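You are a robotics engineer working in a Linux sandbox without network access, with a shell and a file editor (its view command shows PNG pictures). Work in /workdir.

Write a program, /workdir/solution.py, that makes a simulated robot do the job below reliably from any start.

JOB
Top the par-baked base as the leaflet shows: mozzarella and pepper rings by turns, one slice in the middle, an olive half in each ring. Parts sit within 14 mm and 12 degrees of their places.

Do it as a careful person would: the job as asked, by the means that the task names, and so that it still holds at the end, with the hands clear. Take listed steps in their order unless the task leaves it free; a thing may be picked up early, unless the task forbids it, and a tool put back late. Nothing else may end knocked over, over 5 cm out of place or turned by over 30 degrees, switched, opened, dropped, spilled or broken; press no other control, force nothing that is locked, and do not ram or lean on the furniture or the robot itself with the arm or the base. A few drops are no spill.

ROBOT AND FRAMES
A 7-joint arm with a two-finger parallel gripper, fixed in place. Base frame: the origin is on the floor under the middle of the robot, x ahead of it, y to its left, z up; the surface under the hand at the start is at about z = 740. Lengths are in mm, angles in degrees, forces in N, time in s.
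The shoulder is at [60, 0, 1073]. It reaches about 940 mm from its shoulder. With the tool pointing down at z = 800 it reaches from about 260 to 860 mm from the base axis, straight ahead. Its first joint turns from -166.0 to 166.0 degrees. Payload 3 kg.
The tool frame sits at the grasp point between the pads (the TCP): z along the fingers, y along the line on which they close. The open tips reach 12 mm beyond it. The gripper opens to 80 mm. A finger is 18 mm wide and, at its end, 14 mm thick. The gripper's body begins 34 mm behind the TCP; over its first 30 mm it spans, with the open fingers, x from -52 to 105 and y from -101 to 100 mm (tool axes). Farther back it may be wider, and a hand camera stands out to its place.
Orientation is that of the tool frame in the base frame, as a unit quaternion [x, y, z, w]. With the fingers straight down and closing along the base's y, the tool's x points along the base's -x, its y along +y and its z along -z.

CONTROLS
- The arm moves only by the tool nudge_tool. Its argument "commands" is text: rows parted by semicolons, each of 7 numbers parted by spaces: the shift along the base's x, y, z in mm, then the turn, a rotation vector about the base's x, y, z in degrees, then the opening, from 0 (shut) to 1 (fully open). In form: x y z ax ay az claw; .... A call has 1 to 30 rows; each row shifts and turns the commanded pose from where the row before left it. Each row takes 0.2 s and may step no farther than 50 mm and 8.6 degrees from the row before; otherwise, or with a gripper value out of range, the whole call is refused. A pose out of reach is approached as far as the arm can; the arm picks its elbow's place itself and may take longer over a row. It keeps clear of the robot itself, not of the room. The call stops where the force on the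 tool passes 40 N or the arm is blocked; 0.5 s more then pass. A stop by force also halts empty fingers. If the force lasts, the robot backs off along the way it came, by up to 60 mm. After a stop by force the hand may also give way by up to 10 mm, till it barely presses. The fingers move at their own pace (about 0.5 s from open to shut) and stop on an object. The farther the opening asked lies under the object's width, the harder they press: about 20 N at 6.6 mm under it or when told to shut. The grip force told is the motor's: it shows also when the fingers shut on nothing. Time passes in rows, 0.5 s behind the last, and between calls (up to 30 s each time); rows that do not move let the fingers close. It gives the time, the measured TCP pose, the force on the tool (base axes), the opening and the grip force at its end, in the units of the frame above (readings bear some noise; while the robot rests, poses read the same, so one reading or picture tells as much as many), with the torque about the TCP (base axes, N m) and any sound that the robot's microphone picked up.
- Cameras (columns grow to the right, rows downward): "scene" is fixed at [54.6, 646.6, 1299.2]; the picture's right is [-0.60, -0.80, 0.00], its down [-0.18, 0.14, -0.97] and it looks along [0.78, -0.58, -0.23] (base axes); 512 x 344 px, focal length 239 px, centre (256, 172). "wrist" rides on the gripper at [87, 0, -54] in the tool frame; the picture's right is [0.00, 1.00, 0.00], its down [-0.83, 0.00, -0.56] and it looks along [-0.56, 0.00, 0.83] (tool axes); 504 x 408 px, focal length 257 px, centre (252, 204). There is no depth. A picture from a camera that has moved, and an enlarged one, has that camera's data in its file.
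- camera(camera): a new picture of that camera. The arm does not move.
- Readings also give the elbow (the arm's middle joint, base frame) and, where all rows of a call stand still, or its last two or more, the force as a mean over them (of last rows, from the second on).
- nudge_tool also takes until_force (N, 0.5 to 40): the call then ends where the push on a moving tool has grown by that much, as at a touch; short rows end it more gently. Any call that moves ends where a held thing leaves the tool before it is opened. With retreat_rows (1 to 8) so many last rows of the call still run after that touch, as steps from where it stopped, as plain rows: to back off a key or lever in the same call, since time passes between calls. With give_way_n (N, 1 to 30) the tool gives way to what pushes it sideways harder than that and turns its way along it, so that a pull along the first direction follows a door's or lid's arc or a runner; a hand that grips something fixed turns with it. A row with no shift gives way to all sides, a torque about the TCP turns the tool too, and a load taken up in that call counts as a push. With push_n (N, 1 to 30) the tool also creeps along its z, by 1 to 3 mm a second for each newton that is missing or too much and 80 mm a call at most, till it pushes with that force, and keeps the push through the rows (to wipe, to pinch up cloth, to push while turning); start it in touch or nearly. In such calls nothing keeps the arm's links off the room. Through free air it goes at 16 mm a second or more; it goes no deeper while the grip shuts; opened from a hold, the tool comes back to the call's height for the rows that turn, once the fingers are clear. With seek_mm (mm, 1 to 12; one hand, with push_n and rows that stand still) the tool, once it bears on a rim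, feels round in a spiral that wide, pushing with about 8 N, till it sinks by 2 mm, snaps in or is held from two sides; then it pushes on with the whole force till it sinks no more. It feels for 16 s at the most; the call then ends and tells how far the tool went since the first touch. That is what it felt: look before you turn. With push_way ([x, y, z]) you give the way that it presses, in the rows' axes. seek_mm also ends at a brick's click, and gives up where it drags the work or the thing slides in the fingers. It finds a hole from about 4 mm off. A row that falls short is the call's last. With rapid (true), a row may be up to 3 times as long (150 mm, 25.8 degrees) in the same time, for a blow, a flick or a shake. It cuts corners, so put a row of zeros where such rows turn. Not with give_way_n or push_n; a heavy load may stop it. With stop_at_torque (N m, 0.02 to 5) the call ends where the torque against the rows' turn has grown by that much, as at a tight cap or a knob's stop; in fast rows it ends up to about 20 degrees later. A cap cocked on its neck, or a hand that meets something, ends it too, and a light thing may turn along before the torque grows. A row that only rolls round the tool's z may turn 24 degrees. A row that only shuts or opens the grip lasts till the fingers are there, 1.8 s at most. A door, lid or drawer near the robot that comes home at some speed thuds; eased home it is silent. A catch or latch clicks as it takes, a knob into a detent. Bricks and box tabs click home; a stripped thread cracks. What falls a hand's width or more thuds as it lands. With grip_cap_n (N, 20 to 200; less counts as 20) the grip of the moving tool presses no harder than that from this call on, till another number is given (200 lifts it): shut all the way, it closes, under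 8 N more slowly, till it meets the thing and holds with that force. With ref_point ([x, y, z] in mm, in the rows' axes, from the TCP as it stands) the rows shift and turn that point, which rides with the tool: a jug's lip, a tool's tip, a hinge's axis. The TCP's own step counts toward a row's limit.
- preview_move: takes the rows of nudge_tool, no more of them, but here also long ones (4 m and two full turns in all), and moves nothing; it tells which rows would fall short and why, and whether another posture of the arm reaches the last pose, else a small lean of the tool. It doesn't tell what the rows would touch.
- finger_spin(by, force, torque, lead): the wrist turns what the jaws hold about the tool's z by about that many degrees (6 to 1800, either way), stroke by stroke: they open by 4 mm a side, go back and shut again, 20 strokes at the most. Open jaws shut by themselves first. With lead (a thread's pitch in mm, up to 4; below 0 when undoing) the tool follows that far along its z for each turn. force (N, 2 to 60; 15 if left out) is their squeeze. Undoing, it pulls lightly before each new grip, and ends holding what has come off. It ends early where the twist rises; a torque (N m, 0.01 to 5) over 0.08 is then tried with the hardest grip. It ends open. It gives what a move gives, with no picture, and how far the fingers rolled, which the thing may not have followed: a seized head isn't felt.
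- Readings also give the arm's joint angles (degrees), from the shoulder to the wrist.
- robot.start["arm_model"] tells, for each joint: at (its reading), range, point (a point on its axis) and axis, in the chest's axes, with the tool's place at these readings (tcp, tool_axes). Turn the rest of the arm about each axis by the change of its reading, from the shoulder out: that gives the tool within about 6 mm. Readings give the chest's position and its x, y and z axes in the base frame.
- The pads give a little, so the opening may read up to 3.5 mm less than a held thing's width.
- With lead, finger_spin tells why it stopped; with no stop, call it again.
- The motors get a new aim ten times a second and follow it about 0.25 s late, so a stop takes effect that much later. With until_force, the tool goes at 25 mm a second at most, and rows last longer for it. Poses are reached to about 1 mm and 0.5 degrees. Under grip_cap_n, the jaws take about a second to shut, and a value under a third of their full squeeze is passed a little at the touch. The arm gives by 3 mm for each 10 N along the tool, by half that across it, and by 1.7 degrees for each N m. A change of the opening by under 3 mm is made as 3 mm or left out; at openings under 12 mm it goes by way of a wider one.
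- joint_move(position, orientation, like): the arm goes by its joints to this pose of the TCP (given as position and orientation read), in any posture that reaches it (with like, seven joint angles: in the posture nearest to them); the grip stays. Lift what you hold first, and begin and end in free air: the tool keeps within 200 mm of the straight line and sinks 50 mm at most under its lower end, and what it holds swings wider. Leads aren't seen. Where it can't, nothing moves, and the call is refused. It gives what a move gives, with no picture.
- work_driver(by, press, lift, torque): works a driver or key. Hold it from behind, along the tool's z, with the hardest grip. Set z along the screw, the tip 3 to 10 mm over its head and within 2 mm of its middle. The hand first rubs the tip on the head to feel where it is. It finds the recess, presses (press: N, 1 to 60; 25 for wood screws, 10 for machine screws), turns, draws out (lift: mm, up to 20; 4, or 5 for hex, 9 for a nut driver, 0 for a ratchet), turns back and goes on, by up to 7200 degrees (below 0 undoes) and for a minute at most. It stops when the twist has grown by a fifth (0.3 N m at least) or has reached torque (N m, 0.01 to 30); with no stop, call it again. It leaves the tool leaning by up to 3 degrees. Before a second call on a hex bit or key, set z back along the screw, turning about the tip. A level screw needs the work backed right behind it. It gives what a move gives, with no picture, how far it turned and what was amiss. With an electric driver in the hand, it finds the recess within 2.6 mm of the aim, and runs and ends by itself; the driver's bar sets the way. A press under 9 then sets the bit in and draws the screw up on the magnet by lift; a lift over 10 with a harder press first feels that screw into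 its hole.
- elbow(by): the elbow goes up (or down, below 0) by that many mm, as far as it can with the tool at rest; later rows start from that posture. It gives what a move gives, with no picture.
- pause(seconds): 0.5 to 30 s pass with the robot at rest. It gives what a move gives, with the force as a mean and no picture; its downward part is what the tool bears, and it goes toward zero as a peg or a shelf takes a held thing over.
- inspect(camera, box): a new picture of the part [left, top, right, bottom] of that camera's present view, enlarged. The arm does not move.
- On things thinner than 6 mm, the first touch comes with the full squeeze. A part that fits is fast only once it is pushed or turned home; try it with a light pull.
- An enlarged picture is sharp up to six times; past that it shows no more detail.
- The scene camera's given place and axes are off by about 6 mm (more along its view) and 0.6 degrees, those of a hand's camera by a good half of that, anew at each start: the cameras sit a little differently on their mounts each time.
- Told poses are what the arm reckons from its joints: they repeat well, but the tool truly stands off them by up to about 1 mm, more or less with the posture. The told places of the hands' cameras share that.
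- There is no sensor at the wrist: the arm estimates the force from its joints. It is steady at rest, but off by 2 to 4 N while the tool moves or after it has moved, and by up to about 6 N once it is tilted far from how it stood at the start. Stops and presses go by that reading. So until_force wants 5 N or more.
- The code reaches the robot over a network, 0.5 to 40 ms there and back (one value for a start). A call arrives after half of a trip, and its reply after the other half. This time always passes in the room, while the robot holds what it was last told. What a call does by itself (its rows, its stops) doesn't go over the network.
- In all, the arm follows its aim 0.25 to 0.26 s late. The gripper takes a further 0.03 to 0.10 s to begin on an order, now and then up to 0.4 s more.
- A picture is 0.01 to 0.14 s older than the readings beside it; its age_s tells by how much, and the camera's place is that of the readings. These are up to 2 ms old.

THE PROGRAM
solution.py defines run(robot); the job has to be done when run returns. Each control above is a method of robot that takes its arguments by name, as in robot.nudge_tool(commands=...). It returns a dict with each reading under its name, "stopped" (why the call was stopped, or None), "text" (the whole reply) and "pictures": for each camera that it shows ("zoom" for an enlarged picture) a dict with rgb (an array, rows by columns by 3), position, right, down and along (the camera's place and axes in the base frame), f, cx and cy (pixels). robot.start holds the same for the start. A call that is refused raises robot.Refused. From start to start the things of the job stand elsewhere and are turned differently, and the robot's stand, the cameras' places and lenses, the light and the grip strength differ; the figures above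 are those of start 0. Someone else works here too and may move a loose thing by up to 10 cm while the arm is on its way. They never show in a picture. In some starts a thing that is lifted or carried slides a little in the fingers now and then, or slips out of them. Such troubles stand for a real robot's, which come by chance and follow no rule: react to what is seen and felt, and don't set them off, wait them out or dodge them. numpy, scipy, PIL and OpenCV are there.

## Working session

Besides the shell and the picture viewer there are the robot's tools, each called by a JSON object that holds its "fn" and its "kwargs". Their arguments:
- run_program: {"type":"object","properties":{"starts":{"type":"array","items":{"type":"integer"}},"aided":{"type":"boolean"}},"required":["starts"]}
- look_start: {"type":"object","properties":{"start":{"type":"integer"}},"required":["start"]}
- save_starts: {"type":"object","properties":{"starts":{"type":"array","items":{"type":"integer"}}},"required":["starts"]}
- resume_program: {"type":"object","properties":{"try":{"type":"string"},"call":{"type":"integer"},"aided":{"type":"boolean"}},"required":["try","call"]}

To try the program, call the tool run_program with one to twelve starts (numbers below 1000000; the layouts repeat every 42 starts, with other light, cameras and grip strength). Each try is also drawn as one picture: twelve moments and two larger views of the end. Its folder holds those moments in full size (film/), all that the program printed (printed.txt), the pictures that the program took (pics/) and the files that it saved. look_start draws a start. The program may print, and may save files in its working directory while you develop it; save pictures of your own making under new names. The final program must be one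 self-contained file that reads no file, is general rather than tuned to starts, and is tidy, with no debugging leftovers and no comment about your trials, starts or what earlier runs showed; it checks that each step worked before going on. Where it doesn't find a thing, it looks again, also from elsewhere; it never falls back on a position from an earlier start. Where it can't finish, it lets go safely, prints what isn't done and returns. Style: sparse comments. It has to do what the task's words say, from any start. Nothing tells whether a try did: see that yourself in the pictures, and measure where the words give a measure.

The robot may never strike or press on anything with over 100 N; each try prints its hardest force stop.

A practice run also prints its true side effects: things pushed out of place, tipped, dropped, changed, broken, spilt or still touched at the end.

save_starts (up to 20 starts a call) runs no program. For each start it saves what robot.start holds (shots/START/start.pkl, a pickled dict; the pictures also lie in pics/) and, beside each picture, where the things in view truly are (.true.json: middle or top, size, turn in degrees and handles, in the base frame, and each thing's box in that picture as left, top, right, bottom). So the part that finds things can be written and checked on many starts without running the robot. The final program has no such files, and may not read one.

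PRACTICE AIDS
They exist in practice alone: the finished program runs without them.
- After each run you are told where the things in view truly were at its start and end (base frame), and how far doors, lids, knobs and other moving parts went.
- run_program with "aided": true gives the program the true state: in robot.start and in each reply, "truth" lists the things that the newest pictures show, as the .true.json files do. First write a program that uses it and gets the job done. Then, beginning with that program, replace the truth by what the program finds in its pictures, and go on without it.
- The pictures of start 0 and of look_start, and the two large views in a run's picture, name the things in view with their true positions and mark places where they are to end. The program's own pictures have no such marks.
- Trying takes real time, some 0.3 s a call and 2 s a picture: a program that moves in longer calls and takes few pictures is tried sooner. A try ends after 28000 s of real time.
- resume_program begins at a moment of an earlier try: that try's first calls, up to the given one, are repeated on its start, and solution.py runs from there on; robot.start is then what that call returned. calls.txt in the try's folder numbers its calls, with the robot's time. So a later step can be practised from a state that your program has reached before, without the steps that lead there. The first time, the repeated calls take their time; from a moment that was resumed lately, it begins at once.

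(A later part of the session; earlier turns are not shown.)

```bash
cd /workdir; wc -l src/*.py; cat src/a_vision.py
```

```text
  238 src/a_vision.py
  275 src/b_world.py
  113 src/c_arm.py
  164 src/d_plan.py
  454 src/e_task.py
 1244 total
"""Tops a pizza base as its leaflet shows: slices, then pepper rings, then an olive half in each ring.

Lengths are in mm and angles in degrees, in the robot's base frame unless noted.
"""
import itertools
from dataclasses import dataclass, field, replace

import cv2
import numpy as np
from scipy.ndimage import gaussian_filter1d, map_coordinates
from scipy.optimize import least_squares
from scipy.spatial.transform import Rotation

TABLE = 740.0
TRAY_FLOOR, TRAY_RIM = TABLE + 4, TABLE + 11
BOARD, SAUCE, CRUST = TABLE + 12, TABLE + 19, TABLE + 27
BOARD_RADIUS, BASE_RADIUS, SAUCE_RADIUS = 142.0, 130.0, 112.0
TRAY_HALF, TRAY_CORNER, RIM_WIDTH = np.array([135.0, 95.0]), 16.0, 3.5
LEAFLET_HALF_WIDTH, LEAFLET_LEAN = 255.0, 0.58
PATTERN_RADIUS = 76.0
UP = np.array([0.0, 0.0, 1.0])


def heading(angle):
    angle = np.radians(angle)
    return np.stack([np.cos(angle), np.sin(angle), 0 * angle], -1)


def azimuth(p):
    return float(np.degrees(np.arctan2(p[1], p[0])))


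def wrap(angle, period=360.0):
    return (angle + period / 2) % period - period / 2


def spacing(a, b):
    return np.hypot(a[..., 0] - b[..., 0], a[..., 1] - b[..., 1])


def turn(yaw):
    return np.stack([heading(yaw), heading(yaw + 90.0), UP], -1)


def lathe(a, b, profile, count=48):
    ring = heading(np.arange(count) * 360.0 / count) * [a, b, 0]
    return np.concatenate([ring * scale + UP * z for scale, z in profile])


def ring_radius(angle):
    """Outer radius of a pepper ring, a rounded square with a corner at angle 0."""
    side = np.abs(heading(angle + 45.0)[..., :2])
    return 22.7 / np.sum(side ** 3.3, -1) ** (1 / 3.3)


def ring_hull():
    angles = np.arange(48) * 7.5
    rim = heading(angles) * ring_radius(angles)[:, None]
    return np.concatenate([rim * scale + UP * z for scale, z in ((0.965, 2.2), (0.99, 7.4))])


def tray_hull():
    arcs = heading(np.arange(36) * 10.0 + 5)
    return arcs * TRAY_CORNER + np.sign(arcs) * [*(TRAY_HALF - TRAY_CORNER), 0] + UP * (TRAY_RIM - TABLE - 1)


def paleness(r, g, b):
    return np.log(b + 12)


def greenness(r, g, b):
    return (2 * g - r - b) / (r + g + b + 30)


def darkness(r, g, b):
    return -np.log(np.maximum(r, g) + 12)


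def greyness(r, g, b):
    return np.log((b + 8) / (r + 8))


def redness(r, g, b):
    return (r - g - 0.5 * np.maximum(g - b, 0)) / (r + 20)


@dataclass(frozen=True, eq=False)
class Kind:
    """A sort of thing: its hull as it shows, a colour score that is higher inside it, and its symmetry."""
    name: str
    radius: float
    height: float
    hull: np.ndarray
    score: object
    contrast: float
    period: float = 0.0


DOME = [(1, 0)] + [(abs(np.cos(a)) ** 1.15, 3.5 + 6.7 * np.sin(a)) for a in np.radians(np.arange(0, 91, 10))]
SLICE = Kind("mozzarella slice", 23, 10, lathe(23.1, 23.1, [(1, 1.6), (1, 8)]), paleness, 0.11)
RING = Kind("pepper ring", 26, 9, ring_hull(), greenness, 0.08, 90.0)
OLIVE = Kind("olive half", 11.5, 10, lathe(10.95, 8.35, DOME), darkness, 0.2, 180.0)
TRAYS = (Kind("white tray", 135, 11, tray_hull(), greyness, 0.06, 180.0),
         Kind("black tray", 135, 11, tray_hull(), darkness, 0.14, 180.0))
BASE = Kind("base", SAUCE_RADIUS, 0, lathe(SAUCE_RADIUS, SAUCE_RADIUS, [(1, 1.5)], 96), redness, 0.1)
TOPPINGS = (SLICE, RING, OLIVE)


@dataclass(eq=False)
class Thing:
    """A thing whose underside's middle is at pos and rises by slope (mm per mm along x and y)."""
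    kind: Kind
    pos: np.ndarray
    yaw: float = 0.0
    slope: np.ndarray = field(default_factory=lambda: np.zeros(3))
    seen: float = 0.0
    match: float = 0.0
    swell: float = 0.0
    doubt: float = np.inf

    def axes(self):
        return Rotation.from_rotvec(np.cross(self.slope, UP)).as_matrix() @ turn(self.yaw)

    def local(self, points):
        return (points - self.pos) @ turn(self.yaw)


class View:
    """A picture with its camera, corrected by mount (a shift in mm and a turn in degrees, camera axes)."""

    def __init__(self, picture, mount=np.zeros(6), hidden_by=()):
        self.picture, self.hidden_by = picture, hidden_by
        told = np.array([picture["right"], picture["down"], picture["along"]], float).T
        self.origin = np.array(picture["position"], float) + told @ mount[:3]
        self.axes = told @ Rotation.from_rotvec(mount[3:], degrees=True).as_matrix()
        self.f = float(picture["f"])
        self.centre = np.array([picture["cx"], picture["cy"]], float) - 0.5
        self.scores = {}

    def project(self, points):
        d = (points - self.origin) @ self.axes
        return self.centre + self.f * d[..., :2] / np.maximum(d[..., 2:], 1.0)

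    def scale(self, point):
        return self.f / max((point - self.origin) @ self.axes[:, 2], 1.0)

    def at_height(self, point, z):
        ray = point - self.origin
        return self.origin + ray * (z - self.origin[2]) / ray[2]

    def image(self, score):
        if score not in self.scores:
            rgb = cv2.GaussianBlur(np.asarray(self.picture["rgb"], np.float32), (0, 0), 0.6)
            image = score(*cv2.split(rgb)).astype(np.float32)
            for solid in self.hidden_by:
                cv2.fillConvexPoly(image, cv2.convexHull(self.project(solid).round().astype(np.int32)), np.nan)
            self.scores[score] = image
        return self.scores[score]

    def sample(self, score, pixels):
        """The score at these pixels; NaN outside the picture and behind the fingers."""
        return map_coordinates(self.image(score), [pixels[..., 1], pixels[..., 0]], order=1, cval=np.nan)

    def read(self, score, points):
        return self.sample(score, self.project(points))


def outline(view, thing, count):
    """Evenly spaced points on the thing's silhouette, and their outward normals in the picture."""
    points = thing.pos + thing.kind.hull @ thing.axes().T
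    level = view.origin + (points - view.origin) * (
        (thing.pos[2] - view.origin[2]) / (points[:, 2:] - view.origin[2]))
    order = cv2.convexHull(level[:, :2].astype(np.float32), returnPoints=False)[:, 0]
    order = np.append(order, order[0])
    length = np.append(0, np.cumsum(spacing(level[order[1:]], level[order[:-1]])))

    def along(values, shift=0.0):
        at = (np.arange(count) + shift) * length[-1] / count % length[-1]
        return np.stack([np.interp(at, length, column) for column in values[order].T], -1)

    tangent = view.project(along(level, 0.5)) - view.project(along(level, -0.5))
    normal = tangent[:, ::-1] * [1, -1] / np.maximum(np.linalg.norm(tangent, axis=1, keepdims=True), 1e-6)
    if np.sum(normal * (view.project(along(level)) - view.project(thing.pos))) < 0:
        normal = -normal
    return along(points), normal


def find_edges(view, score, pixels, normal, reach, width):
    """Offset and height of the strongest falling edge along each normal, and whether the spot is in sight."""
    steps = np.arange(-int(4 * reach / width) - 12, int(4 * reach / width) + 13) * width / 4
    profile = view.sample(score, pixels[:, None] + steps[:, None] * normal[:, None])
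    profile = gaussian_filter1d(profile, 2.0, axis=1, truncate=2.0, mode="nearest")
    fall, steps = profile[:, :-8] - profile[:, 8:], steps[4:-4]
    in_sight = np.isfinite(fall[:, len(steps) // 2])
    fall = np.nan_to_num(fall)
    peak = (fall >= np.roll(fall, 1, 1)) & (fall >= np.roll(fall, -1, 1)) & (np.abs(steps) <= reach + width / 2)
    best = np.argmax(fall * peak / (1 + 0.5 * (steps / reach) ** 2), axis=1)
    return steps[best], (fall * peak)[np.arange(len(best)), best], in_sight


def fit(view, thing, reaches=(6, 3, 2, 1.5), count=64, slack=0.6, anchor=0.0):
    """Shifts and turns the thing until its silhouette lies on the edges in the picture.

    Edges may be off by slack. The anchor holds it back in the directions that the picture leaves open.
    """
    kind, start = thing.kind, thing
    thing = replace(thing, swell=0.0)
    for reach in reaches:
        points, normal = outline(view, thing, count)
        pixels = view.project(points)

        def gain(motion):
            return np.sum((view.project(points + motion) - pixels) * normal, axis=1)

        columns = [gain(heading(0.0)), gain(heading(90.0)), gain(np.cross(UP, points - thing.pos) / kind.radius)]
        px = np.clip(np.hypot(*columns[:2]), 0.2, None)
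        scale = float(np.median(px))
        offset, height, in_sight = find_edges(
            view, kind.score, pixels, normal, max(reach * scale, 1.5), max(1.3, 0.5 * scale))
        strong = in_sight & (height > kind.contrast)
        rows = np.stack(columns + [np.full(count, scale)], -1) / scale
        miss, limit = offset / scale, slack + 0.5 / scale
        stiffness = np.diag([0.02 + anchor, 0.02 + anchor, 0.002 + anchor if kind.period else 1e6, 1.5])
        moved = np.array([*(thing.pos - start.pos)[:2], np.radians(thing.yaw - start.yaw) * kind.radius, 0])
        step = np.array([0, 0, 0, thing.swell])
        for spread in np.geomspace(max(reach, limit), limit * 0.7, 5):
            weight = strong / (1 + ((miss - rows @ step) / spread) ** 2) ** 2
            step = np.linalg.solve((rows.T * weight) @ rows + stiffness, (rows.T * weight) @ miss - anchor * moved)
        good = strong & (np.abs(miss - rows @ step) < limit)
        thing = replace(thing, pos=thing.pos + [*step[:2], 0], yaw=thing.yaw + np.degrees(step[2] / kind.radius),
                        swell=step[3], seen=in_sight.mean(), match=good.mean())
    return replace(thing, doubt=np.linalg.norm(thing.pos - view.origin) ** 2 / (
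        view.origin[2] - thing.pos[2]) / max(thing.match, 0.05) ** 2 / np.sqrt(view.f))


def fit_any_yaw(view, thing):
    turns = np.arange(0, thing.kind.period or 1, 45 if thing.kind is OLIVE else 30)
    return max((fit(view, replace(thing, yaw=thing.yaw + t)) for t in turns), key=lambda t: t.match)
```

```bash
cd /workdir; cat src/b_world.py
```

```text
def grid(centre, yaw, half_x, half_y, pitch):
    """Level points round centre; rows run along yaw, columns to its left."""
    x, y = (np.arange(-int(half / pitch), int(half / pitch) + 1) * pitch for half in (half_x, half_y))
    return centre + x[:, None, None] * heading(float(yaw)) + y[None, :, None] * heading(yaw + 90.0)


def area_mean(image, mask):
    """Mean of the image's known values under the mask at every place, and the share that is known."""
    known, kernel = np.isfinite(image).astype(np.float32), (mask / mask.sum()).astype(np.float32)
    total, share = (cv2.filter2D(a, -1, kernel, borderType=cv2.BORDER_CONSTANT)
                    for a in (np.nan_to_num(image).astype(np.float32), known))
    return total / np.maximum(share, 1e-3), share


def find_base(view):
    """The sauce disc, wherever within reach it is, or None."""
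    points = grid(UP * SAUCE, 0.0, 1050, 1050, 5)
    red = np.clip((view.read(redness, points) - 0.2) / 0.15, 0, 1)
    red[(points - view.origin) @ view.axes[:, 2] < 30] = np.nan
    r = np.linalg.norm(grid(np.zeros(3), 0.0, 150, 150, 5), axis=-1)
    inside, share = area_mean(red, r < SAUCE_RADIUS - 5)
    outside, _ = area_mean(red, (r > SAUCE_RADIUS + 12) & (r < 150))
    rating = (inside - 1.5 * outside) * np.sqrt(np.clip(share, 0, 1)) * (np.hypot(*points.T[:2]).T < 900)
    best = np.unravel_index(np.argmax(rating), rating.shape)
    if rating[best] < 0.35:
        return None
    return fit_base(view, Thing(BASE, points[best]))


def fit_base(view, base):
    return fit(view, base, (25, 10, 6, 5), 96, slack=3.0, anchor=0.05)


def find_leaflet(view, base):
    """The direction in which the leaflet stands behind the base, and a point on its foot, or None."""
    centre, best = base.pos * [1, 1, 0] + UP * (TABLE + 1), (0.015, None, None)
    for yaw in azimuth(base.pos) + np.arange(-35, 35.1, 1.0):
        strip = view.read(greyness, grid(centre + 200 * heading(yaw), yaw, 56, 160, 2))
        rise = np.clip(np.nan_to_num(strip[3:] - strip[:-3]), -0.12, 0.12)
        rise = (rise.mean(axis=1) - 0.3 * rise.std(axis=1)) * np.linspace(1, 0.7, len(rise))
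        if rise.max() > best[0]:
            best = (rise.max(), yaw, 147.0 + 2 * np.argmax(rise))
    _, yaw, distance = best
    if yaw is None:
        return None
    across = np.arange(-170, 171, 4.0)
    for reach in (8, 3):
        points = centre + distance * heading(yaw) + across[:, None] * heading(yaw + 90)
        toward = view.project(points - heading(yaw)) - view.project(points)
        px = np.linalg.norm(toward, axis=1)
        offset, height, _ = find_edges(view, greyness, view.project(points), toward / px[:, None], reach, 1.5)
        line = least_squares(lambda k: (k[0] + k[1] * across / 100 - offset / px) * (height > 0.05),
                             [0.0, 0.0], loss="soft_l1", f_scale=0.5).x
        distance, yaw = distance - line[0], yaw + np.degrees(line[1] / 100)
    return yaw, centre + distance * heading(yaw)


def fit_tray(view, tray, reaches=(9, 5, 3, 2), anchor=0.0):
    return fit(view, tray, reaches, 160, slack=1.0, anchor=anchor)


def find_tray(view, centre, yaw):
    """The tray that lies near centre, turned roughly by yaw, or None."""
    x, y, _ = np.abs(grid(np.zeros(3), 0.0, 150, 111, 3)).transpose(2, 0, 1)
    depth = np.maximum(x - TRAY_HALF[0], y - TRAY_HALF[1])
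    found = []
    for kind in TRAYS:
        best = (-np.inf,)
        for angle in yaw + np.arange(-40, 41, 4.0):
            points = grid(centre * [1, 1, 0] + UP * TRAY_RIM, angle, 290, 250, 3)
            score = view.read(kind.score, points)
            score = np.clip(score - np.nanmedian(score), -2 * kind.contrast, 5 * kind.contrast)
            inside, share = area_mean(score, (depth < -1) & (depth > -14))
            rating = (inside - area_mean(score, (depth > 1) & (depth < 12))[0]) * (share > 0.5) * share
            at = np.unravel_index(np.argmax(rating), rating.shape)
            best = max(best, (rating[at], angle, tuple(points[at][:2])))
        found.append(fit_tray(view, Thing(kind, np.array([*best[2], TABLE]), best[1])))
    white, black = found
    tray = black if black.match > 0.7 or black.match > white.match else white
    return tray if tray.match > 0.5 else None


def box_distance(points, tray, corner):
    over = np.abs(tray.local(points)[..., :2]) - TRAY_HALF + corner
    return np.linalg.norm(np.maximum(over, 0), axis=-1) + np.minimum(over.max(axis=-1), 0) - corner


def part_distance(points, part):
    x, y, _ = np.moveaxis(part.local(points), -1, 0)
    r = np.hypot(x, y)
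    if part.kind is RING:
        return np.abs(r - ring_radius(np.degrees(np.arctan2(y, x))) + 2.6) - 2.6
    if part.kind is OLIVE:
        return r - (r + 1e-5) / np.hypot(x / 11.5 + 1e-6, y / 9.0)
    return r - part.kind.radius


def spot_candidates(view, kind, points, pitch):
    """Points of the grid round which the score falls outward as it does at a part of this kind."""
    inner, outer, spread = {SLICE: (14, 30, 1), RING: (21, 35, 7), OLIVE: (5, 17, 5)}[kind]
    image = view.read(kind.score, points).astype(np.float32)
    known = np.isfinite(image)
    size = 2 * int(spread / pitch / 2 + 0.5) + 1
    high = cv2.dilate(np.where(known, image, np.float32(-9)), np.ones((size, size), np.uint8))
    low = np.where(known, image, np.float32(9))
    rating = np.zeros_like(image)
    for way in heading(np.arange(12) * 30.0)[:, :2]:
        fall = (np.roll(high, np.round(way * inner / pitch).astype(int), (0, 1))
                - np.roll(low, np.round(way * outer / pitch).astype(int), (0, 1)))
        rating += np.clip(fall / kind.contrast - 0.5, 0, 2) / 24
    rating = cv2.GaussianBlur(rating, (0, 0), 3 / pitch)
    size = 2 * int(0.7 * kind.radius / pitch) + 1
    peaks = (rating > 0.42) & (rating >= cv2.dilate(rating, np.ones((size, size), np.uint8)))
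    return points[peaks][np.argsort(-rating[peaks])[:12]]


def has_colour(view, part):
    """Whether the part's upper side has the colour of its kind."""
    kind = part.kind
    angles = np.arange(24) * 15.0
    radii = ring_radius(angles) - 2.5 if kind is RING else kind.radius * np.tile([0.2, 0.4, 0.55], 8)
    top = part.pos + (heading(angles) * radii[:, None] + UP * (kind.height - 2)) @ part.axes().T
    red, green = view.read(redness, top), view.read(greenness, top)
    if np.isfinite(red).sum() < 6:
        return False
    if kind is RING:
        return np.nanmedian(green) > 0.1
    if kind is SLICE:
        return np.nanpercentile(red, 75) < 0.22 and np.nanpercentile(green, 75) < 0.1
    return (np.nanmedian(red) < 0.3 and np.nanmedian(green) < 0.1
            and np.nanmedian(view.read(darkness, top)) > np.nanmedian(view.image(darkness)[::4, ::4]) + 0.1)


class World:
    """What is known of the base, the leaflet, the trays and the toppings."""

    def __init__(self, base, facing, leaflet):
        self.base, self.facing, self.leaflet = base, facing, leaflet
        self.pattern_yaw = facing
        self.trays, self.parts = [], []

    def point(self, ahead, left):
        return self.base.pos + ahead * heading(self.facing) + left * heading(self.facing + 90)

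    def solids(self, without=()):
        """The height of each solid's top, its middle and radius, and the signed distance from its footprint."""
        base = self.base.pos
        yield BOARD, base, BOARD_RADIUS, lambda p: spacing(p, base) - BOARD_RADIUS
        yield SAUCE, base, BASE_RADIUS, lambda p: spacing(p, base) - BASE_RADIUS
        yield CRUST, base, BASE_RADIUS, lambda p: np.maximum(
            spacing(p, base) - BASE_RADIUS, SAUCE_RADIUS - spacing(p, base))
        for tray in self.trays:
            yield TRAY_FLOOR, tray.pos, 166, lambda p, t=tray: box_distance(p, t, 0)
            yield TRAY_RIM, tray.pos, 166, lambda p, t=tray: np.maximum(
                box_distance(p, t, 0), -box_distance(p, t, TRAY_CORNER) - RIM_WIDTH)
        for part in self.parts:
            if part not in without:
                top = part.pos[2] + part.kind.height + np.linalg.norm(part.slope) * part.kind.radius * 0.7
                yield top, part.pos, part.kind.radius, lambda p, t=part: part_distance(p, t)

    def heights(self, points, without=()):
        level = np.full(points.shape[:-1], TABLE)
        for top, middle, radius, distance in self.solids(without):
            if spacing(points, middle).min() < radius:
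                level = np.where((distance(points) < 0) & (top > level), top, level)
        return level

    def leaflet_distance(self, points):
        d = (points - self.leaflet) @ turn(self.facing)
        return np.maximum(LEAFLET_LEAN * d[..., 2] - d[..., 0], np.abs(d[..., 1]) - LEAFLET_HALF_WIDTH)

    def clearance(self, points, without=(), gap=1.0, far=12.0):
        """Level distance of each point from what reaches up to within gap of it, told up to far."""
        room = np.where(points[..., 2] < TABLE + gap, -far, np.minimum(self.leaflet_distance(points), far))
        for top, middle, radius, distance in self.solids(without):
            near = points[..., 2] < top + gap
            near[near] = spacing(points[near], middle) < radius + far
            room[near] = np.minimum(room[near], distance(points[near]))
        return room

    def settle(self, view, part, without=()):
        """The part moved along its line of sight to where it would come to rest."""
        kind = part.kind
        disc = grid(np.zeros(3), 0.0, kind.radius, kind.radius, kind.radius / 8).reshape(-1, 3)
        outer = spacing(disc, np.zeros(3)) / kind.radius
        foot = disc[(outer < (0.55 if kind is OLIVE else 0.82)) & (outer > (0.66 if kind is RING else -1))]
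        middle = part.pos + UP * kind.height / 2

        def under(z):
            pos = view.at_height(middle, z + kind.height / 2) * [1, 1, 0]
            return pos + UP * z, self.heights(pos + foot, without)

        for z in (TRAY_FLOOR, SAUCE, TABLE, BOARD, SAUCE + SLICE.height):
            pos, level = under(z)
            if np.all(level == z):
                return replace(part, pos=pos, slope=np.zeros(3))
        slopes = grid(np.zeros(3), 0.0, 0.6, 0.6, 0.04).reshape(-1, 3)
        z = part.pos[2]
        for _ in range(4):
            pos, level = under(z)
            rest = np.max(level - 0.85 * slopes @ foot.T, axis=1) + np.linalg.norm(slopes, axis=1)
            best = np.argmin(rest)
            z += 0.7 * (rest[best] - z)
        return replace(part, pos=under(z)[0], slope=slopes[best] * 0.85)

    def locate(self, view, part, without=()):
        """The part fitted to the picture and resting on what is under it."""
        found = fit(view, part)
        if found.match < 0.8 * found.seen and found.kind.period:
            found = fit_any_yaw(view, found)
        for _ in range(2):
            resting = self.settle(view, found, without)
            if abs(resting.pos[2] - found.pos[2]) < 0.5 and np.allclose(resting.slope, found.slope, atol=0.03):
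                break
            found = fit(view, resting)
        return found

    def hidden_by_leaflet(self, view, points):
        rays = view.origin + (points - view.origin) * np.array([0.5, 0.75, 0.9, 1.0])[:, None, None]
        return (self.leaflet_distance(rays) < 4).any(axis=0)

    def update(self, view):
        """Takes in a picture: refines the known parts, forgets those that are gone and adds new ones."""
        for part in list(self.parts):
            self.review(view, part)
        points = grid(self.point(-50, 0), self.facing, 310, 560, 2)
        points[..., 2] = np.where(spacing(points, self.base.pos) < BASE_RADIUS + 5, SAUCE, TRAY_FLOOR) + 5
        in_view = np.isfinite(view.read(redness, points)) & (spacing(points, view.origin) < 1.8 * (
            view.origin[2] - points[..., 2]))
        if not in_view.any():
            return
        rows, columns = np.nonzero(in_view)
        points = points[rows.min():rows.max() + 1, columns.min():columns.max() + 1]
        for kind in (RING, SLICE, OLIVE):
            spots = spot_candidates(view, kind, points, 2)
            for spot in spots[~self.hidden_by_leaflet(view, spots)]:
                guess = Thing(kind, spot - UP * 5)
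                if self.is_known(view, guess):
                    continue
                part = self.locate(view, fit(view, guess, (8, 4)))
                if (part.match > 0.6 and abs(part.swell) < 0.8 + 0.5 / view.scale(part.pos)
                        and has_colour(view, part) and not self.is_known(view, part)):
                    self.parts.append(part)

    def is_known(self, view, found):
        return any(part.kind is found.kind and spacing(view.at_height(found.pos, part.pos[2]), part.pos) < 9
                   for part in self.parts)

    def review(self, view, part):
        above = [p for p in self.parts if p.pos[2] >= part.pos[2] - 0.5]
        drop, away = view.origin[2] - part.pos[2], spacing(view.origin, part.pos)
        if away > 1.8 * drop or np.isnan(view.read(redness, part.pos + UP * 5 + 5 * np.eye(3))).all():
            return
        found = self.locate(view, part, above)
        moved = spacing(found.pos, part.pos) > 2.5 + 0.01 * np.hypot(drop, away)
        if found.match > 0.55 and has_colour(view, found):
            if moved or found.doubt < 1.3 * part.doubt:
                vars(part).update(vars(found))
        elif found.seen > 0.8 and away < 1.3 * drop and (moved or found.match < 0.3 or not has_colour(view, found)):
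            self.parts.remove(part)

    def places(self, kind):
        """Where the leaflet wants the parts of a kind."""
        start = self.pattern_yaw + (45 if kind is SLICE else 0)
        spots = [self.base.pos + PATTERN_RADIUS * heading(start + 90.0 * k) for k in range(4)]
        return [Thing(kind, spot, self.pattern_yaw + 90) for spot in spots + [self.base.pos] * (kind is SLICE)]

    def occupant(self, place, shift, angle):
        """The part that lies flat at a place, within that shift and angle, or None."""
        kind = place.kind
        return next((part for part in self.parts if part.kind is kind and spacing(part.pos, place.pos) < shift
                     and abs(part.pos[2] - SAUCE) < 1
                     and (not kind.period or abs(wrap(part.yaw - place.yaw, kind.period)) < angle)), None)
```

```bash
cd /workdir; cat src/c_arm.py src/d_plan.py
```

```text
SHOULDER = np.array([60.0, 0.0, 1073.0])
MAX_STRETCH = 714.0
YAW_RANGE = (-105.0, 192.0)
CAMERA, CAMERA_ALONG = np.array([87.0, 0.0, -54.0]), np.array([-0.56, 0.0, 0.83])
TIP, FINGER_HALF_WIDTH, FINGER_THICKNESS, FULL_OPENING = 12.3, 9.0, 14.0, 80.0
HAND = np.array([*itertools.product((-52, 0, 40), np.linspace(-101, 101, 13), (-34, -75)),
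                 *itertools.product((70, 105), (-25, 0, 25), (-36, -90))], float)


def attitude(yaw, tilt):
    """Tool axes for fingers that point down and lean by tilt toward yaw; they close across that direction."""
    angles = np.stack(np.broadcast_arrays(yaw, 180.0 - np.asarray(tilt)), -1)
    return Rotation.from_euler("ZY", angles, degrees=True).as_matrix()


def placed(points, position, axes):
    return position[..., None, :] + points @ np.swapaxes(axes, -1, -2)


def stretch(position, axes):
    """Distance from the shoulder to the wrist joint."""
    along = axes[..., 2]
    d = position - 207 * along - SHOULDER
    axial = np.sum(d * along, -1)
    return np.hypot(axial, np.linalg.norm(d - axial[..., None] * along, axis=-1) - 88)


def wrist_angle(yaw, position):
    return yaw - np.degrees(np.arctan2(position[..., 1], position[..., 0]))


class Arm:
    def __init__(self, robot):
        self.robot = robot
        self.opening = FULL_OPENING
        self.keep_out = None
        self.take(robot.start)

    def take(self, reading):
        self.reading = reading
        self.position = np.array(reading["position"], float)
        self.axes = Rotation.from_quat(reading["orientation"]).as_matrix()
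        middle = azimuth(self.position) + np.mean(YAW_RANGE)
        self.yaw = middle + wrap(azimuth(self.axes[:, 1]) - 90 - middle)
        self.tilt = float(np.degrees(np.arctan2(self.axes[:, 2] @ heading(self.yaw), -self.axes[2, 2])))

    def fingers(self):
        """Convex pieces that cover the fingers."""
        tip = list(itertools.product((-10.5, 10.5), (-0.3, 16), (-10, 13.3)))
        link = [*itertools.product((-11, 11), (6, 19), (-6,)), *itertools.product((-14, 14), (10, 32), (-36,))]
        return [placed((np.array(piece) + [0, self.reading["opening"] / 2, 0]) * [1, side, 1], self.position, self.axes)
                for piece in (tip, link) for side in (1, -1)]

    def send(self, steps, **options):
        claw = self.opening / FULL_OPENING
        rows = "; ".join(" ".join(f"{value:.4f}" for value in (*step, claw)) for step in steps)
        self.take(self.robot.nudge_tool(commands=rows, **options))
        return self.reading["stopped"]

    def set_jaws(self, opening, **options):
        self.opening = opening
        self.send(np.zeros((2, 6)), **options)

    def path(self, position, yaw, tilt, step):
        """Rows that swing round the base to the pose, drawn in where it is out of reach or near the leaflet."""
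        ends = [[np.hypot(*p[:2]), azimuth(p), p[2], y, t]
                for p, y, t in ((self.position, self.yaw, self.tilt), (position, yaw, tilt))]
        radius, bearing, z, yaws, tilts = np.linspace(*ends, 150).T.copy()
        axes = attitude(yaws, tilts)
        for _ in range(200):
            points = heading(bearing) * radius[:, None] + UP * z[:, None]
            too_far = stretch(points, axes) > MAX_STRETCH + 2
            if self.keep_out:
                too_far |= self.keep_out(placed(HAND, points, axes)).min(axis=1) < 2
            if not too_far.any():
                break
            radius[too_far] -= 1.5
        points[0] = self.position
        effort = np.maximum(np.linalg.norm(np.diff(points, axis=0), axis=1) / step,
                            np.hypot(np.diff(yaws), np.diff(tilts)) / 7.8)
        effort = np.append(0, np.cumsum(effort + 1e-9))
        marks = np.linspace(0, effort[-1], int(np.ceil(effort[-1])) + 1)
        way = np.stack([np.interp(marks, effort, column) for column in (*points.T, yaws, tilts)], -1)
        turns = Rotation.from_matrix([self.axes, *attitude(way[1:, 3], way[1:, 4])])
        return np.hstack([np.diff(way[:, :3], axis=0), (turns[1:] * turns[:-1].inv()).as_rotvec(degrees=True)])

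    def move(self, position, yaw=None, tilt=None, opening=None, step=45.0, **options):
        """Goes to the pose; returns why it was stopped, or None."""
        if opening is not None:
            self.opening = opening
        rows = self.path(position, self.yaw if yaw is None else yaw, self.tilt if tilt is None else tilt, step)
        rows = np.vstack([rows, np.zeros(6)])
        for first in range(0, len(rows), 30):
            stopped = self.send(rows[first:first + 30], **options)
            if stopped:
                print("   STOP", stopped, self.position, position.round(1), self.reading["contact_force"])  #T
                return stopped
        return None

    def rise(self, z, step=25.0):
        """Goes straight up to that height, also through stops for a part that seems to have left the fingers."""
        goal, yaw, tilt = self.position * [1, 1, 0] + UP * z, self.yaw, self.tilt
        for _ in range(3):
            if self.position[2] > z - 3 or not self.move(goal, yaw, tilt, step=step):
                return

    def aim(self, point, yaw, tilt, distance, opening=FULL_OPENING):
        """Puts the camera at that distance from the point, looking at it."""
        position = point - attitude(yaw, tilt) @ (CAMERA + distance * CAMERA_ALONG)
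        yaw += np.clip(wrist_angle(yaw, position), *YAW_RANGE) - wrist_angle(yaw, position)
        self.move(position, yaw, tilt, opening)


TILTS = (0, -5, -10, -15, -20, -25, -30, -35, -40, 5, 10)


@dataclass
class Grip:
    """A tool pose and the openings with which it takes a part."""
    position: np.ndarray
    yaw: float
    tilt: float
    wide: float
    shut: float
    cost: float


def finger_points(narrow, wide):
    """Points on both fingers, in tool axes, as they sweep between two openings."""
    narrow, wide = (np.asarray(opening, float)[..., None] / 2 for opening in (narrow, wide))
    face = [(x, share, 0, TIP) for x in np.linspace(-1, 1, 5) for share in np.linspace(0, 1, 5)]
    flank = [(x, share, flare, z) for x in (-1, 1) for share in (0, 0.5, 1)
             for flare, z in ((0, 7), (0, 1), (3, -8), (12, -24))]
    x, share, flare, z = np.array(face + flank).T
    y = narrow + share * (wide + FINGER_THICKNESS + flare - narrow)
    finger = np.stack(np.broadcast_arrays(x * FINGER_HALF_WIDTH, y, z), -1)
    return np.concatenate([finger, finger * [1, -1, 1]], axis=-2)


def tip_depth(tilt):
    return TIP * np.cos(np.radians(tilt)) + FINGER_HALF_WIDTH * np.abs(np.sin(np.radians(tilt)))


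def pose_cost(world, arm, position, yaw, tilt):
    """How awkward these tool poses are; infinite where the arm can't take them or the hand would touch something."""
    axes, wrist = attitude(yaw, tilt), wrist_angle(yaw, position)
    reach = stretch(position, axes)
    cost = 0.04 * np.maximum(reach - 695, 0) + 0.003 * np.abs(wrist - 20) + 0.002 * np.abs(yaw - arm.yaw)
    fine = (reach < MAX_STRETCH) & (wrist > YAW_RANGE[0]) & (wrist < YAW_RANGE[1])
    fine[fine] = world.clearance(placed(HAND, position[fine], axes[fine]), gap=3).min(axis=-1) > 5
    return np.where(fine, cost, np.inf)


def crowding(room, wanted):
    return np.where(room > 1.0, 4 * (np.maximum(wanted - room, 0) / wanted) ** 2, np.inf)


def holds(part):
    """Ways to take a part: yaw, shift along and across the pads, width there, wide and shut opening, and cost."""
    if part.kind is SLICE:
        return [(yaw, 0, 0, 46, wide, 43, cost)
                for yaw in np.arange(0, 180, 7.5) for wide, cost in ((57, 0), (53, 0.8))]
    if part.kind is RING:
        flats, corners = part.yaw + np.array([45, 135]), part.yaw + np.array([0, 90])
        return ([(yaw, along, 0, 45.4, wide, 42, cost + abs(along) / 8) for yaw in flats
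                 for along in (0, -4, 4, -8, 8) for wide, cost in ((58, 0), (53, 0.8))]
                + [(yaw, 0, 0, 52, wide, 47.5, cost) for yaw in corners for wide, cost in ((62, 1.0), (58, 1.6))]
                + [(yaw, 0, side, 5.2, 14, 2.5, 2.0) for yaw in flats for side in (-20, 20)])
    ways = []
    for skew in np.arange(-75, 91, 7.5):
        width = 2 * np.hypot(*(heading(skew)[:2] * [9, 11.5]))
        ways += [(part.yaw + skew, along, 0, width, width + extra, width - 4.2,
                  cost + abs(along) / 5 + 0.3 * (skew != 0) + abs(skew) / 50)
                 for along in (0, -2.5, 2.5) for extra, cost in ((10, 0), (6, 0.6))]
    return ways


def plan_grip(world, arm, part, shunned=()):
    """The best grip on a part whose fingers and hand are clear of everything else, or None."""
    tilts = TILTS if part.kind is not OLIVE or part.slope.any() else TILTS[:7]
    lifts = (2.0, 3.5) if not part.slope.any() else (0.0, 2.0, 3.5)
    yaw, along, across, width, wide, shut, cost, half_turns, tilt, lift = np.array(
        [(*way, *rest) for way in holds(part) for rest in itertools.product((-1, 0, 1), tilts, lifts)], float).T
    middle = azimuth(part.pos) + np.mean(YAW_RANGE)
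    yaw = middle + wrap(yaw - middle, 180) + 180 * half_turns
    axes = attitude(yaw, tilt)
    corner = FINGER_HALF_WIDTH - np.minimum(FINGER_HALF_WIDTH, 1.7 / np.tan(np.radians(np.abs(tilt) + 0.01)))
    pad = np.stack([np.sign(tilt) * corner, 0 * tilt, TIP + 0 * tilt], -1)
    shift = heading(yaw) * along[:, None] + heading(yaw + 90) * across[:, None]
    position = part.pos + shift - np.einsum("nij,nj->ni", axes, pad)
    position[:, 2] = part.pos[2] + shift @ part.slope + lift + tip_depth(tilt)
    level_tilt = tilt - np.degrees(np.arctan(heading(yaw) @ part.slope))
    cost = (cost + np.abs(lift - 2) * 0.8 + np.abs(level_tilt) * (0.12 if part.kind is OLIVE else 0.035)
            + 0.05 * np.maximum(level_tilt, 0) + 12 * np.abs(heading(yaw + 90) @ part.slope))
    for bad_yaw in shunned:
        cost += 1.2 * (np.abs(wrap(yaw - bad_yaw, 180)) < 20)
    wrist = wrist_angle(yaw, position)
    live = np.flatnonzero((stretch(position, axes) < MAX_STRETCH) & (wrist > YAW_RANGE[0]) & (wrist < YAW_RANGE[1]))
    best = None
    for batch in np.array_split(live[np.argsort(cost[live])], len(live) // 300 + 1):
        if not len(batch) or best and cost[batch[0]] > best.cost:
            break
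        fingers = placed(finger_points(width[batch], wide[batch]), position[batch], axes[batch])
        total = (cost[batch] + crowding(world.clearance(fingers, [part]).min(axis=1), 5.0)
                 + pose_cost(world, arm, position[batch], yaw[batch], tilt[batch]))
        i = batch[np.argmin(total)]
        if total.min() < (best.cost if best else np.inf):
            best = Grip(position[i], yaw[i], tilt[i], wide[i], shut[i], total.min())
    return best


@dataclass
class Held:
    """A part in the fingers: its place in tool axes, its yaw from the tool's, and the tilt that keeps it level."""
    kind: Kind
    offset: np.ndarray
    yaw: float
    tilt: float
    grip: Grip

    def thing(self, arm):
        return Thing(self.kind, arm.position + arm.axes @ self.offset, arm.yaw + self.yaw,
                     heading(arm.yaw) * np.tan(np.radians(arm.tilt - self.tilt)))


def plan_release(world, arm, held, places):
    """The best place and the tool pose that lets the part down there from as low as the fingers can go."""
    turns = np.arange(-360, 361, held.kind.period or 7.5)
    index, yaw, drop = np.array([(i, place.yaw - held.yaw + t, drop) for i, place in enumerate(places)
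                                 for t in turns for drop in np.arange(2.5, 19, 1.5)]).T
    spots = np.array([place.pos for place in places])[index.astype(int)] + UP * drop[:, None]
    keep = np.abs(wrist_angle(yaw, spots) - np.mean(YAW_RANGE)) < 170
    index, yaw, drop, spots = index[keep], yaw[keep], drop[keep], spots[keep]
    tilt = np.full(len(yaw), held.tilt)
    axes = attitude(yaw, tilt)
    position = spots - axes @ held.offset
    fingers = placed(finger_points(held.grip.shut, held.grip.wide + 2), position, axes)
    cost = (0.4 * drop + crowding(world.clearance(fingers, gap=2.0).min(axis=1), 4.0)
            + pose_cost(world, arm, position, yaw, tilt))
    best = np.argmin(cost)
    if not np.isfinite(cost[best]):
        return None
    return places[int(index[best])], position[best], yaw[best]


def plan_push(world, arm, part):
    """Start, end and yaw of a stroke of the shut fingers, above the rims, that slides a part into the open."""
    best, tips = (0.0, None), finger_points(0, 0)[:25]
    tips = np.concatenate([tips, tips * [1, -1, 1]])
    start_room = world.clearance(part.pos[None] + UP, [part], 0, 60)[0]
    for way in np.arange(0, 360, 15.0):
        yaw = arm.yaw + wrap(way - arm.yaw, 180)
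        yaw += 180 * (int(wrist_angle(yaw, part.pos) < YAW_RANGE[0] + 10)
                      - int(wrist_angle(yaw, part.pos) > YAW_RANGE[1] - 10))
        behind = np.linspace(part.kind.radius + 12, part.kind.radius - 14, 8)
        stroke = part.pos - heading(way) * behind[:, None]
        swept = placed(tips * [1.25, 1.15, 1], stroke, attitude(yaw, 0.0))
        z = max(world.heights(swept, [part]).max() + 1.3, part.pos[2] + 3)
        room = world.clearance(part.pos + UP + heading(way) * np.arange(4, 21, 4)[:, None], [part], 0, 60)
        stroke[:, 2] = z + TIP
        if (z < part.pos[2] + part.kind.height - 1.2 and room.min() > min(start_room, part.kind.radius)
                and room[-1] - start_room > best[0]
                and np.isfinite(pose_cost(world, arm, stroke, np.full(8, yaw), np.zeros(8))).all()):
            best = (room[-1] - start_room, (stroke[0], stroke[-1], yaw))
    return best[1]


def spare_place(world, kind):
    """A free spot on a tray for a part that is in the way."""
    spots = np.concatenate([grid(tray.pos, tray.yaw, 90, 50, 10).reshape(-1, 3) for tray in world.trays])
    spots[:, 2] = TRAY_FLOOR
    own = world.heights(spots) * 0 + [min(world.trays, key=lambda t: spacing(t.pos, s)).kind is TRAYS[kind is SLICE]
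                                      for s in spots]
    rating = world.clearance(spots + UP * 2, far=60) + 15 * own - 0.08 * np.hypot(*spots.T[:2])
    return Thing(kind, spots[np.argmax(rating)], world.facing)
```

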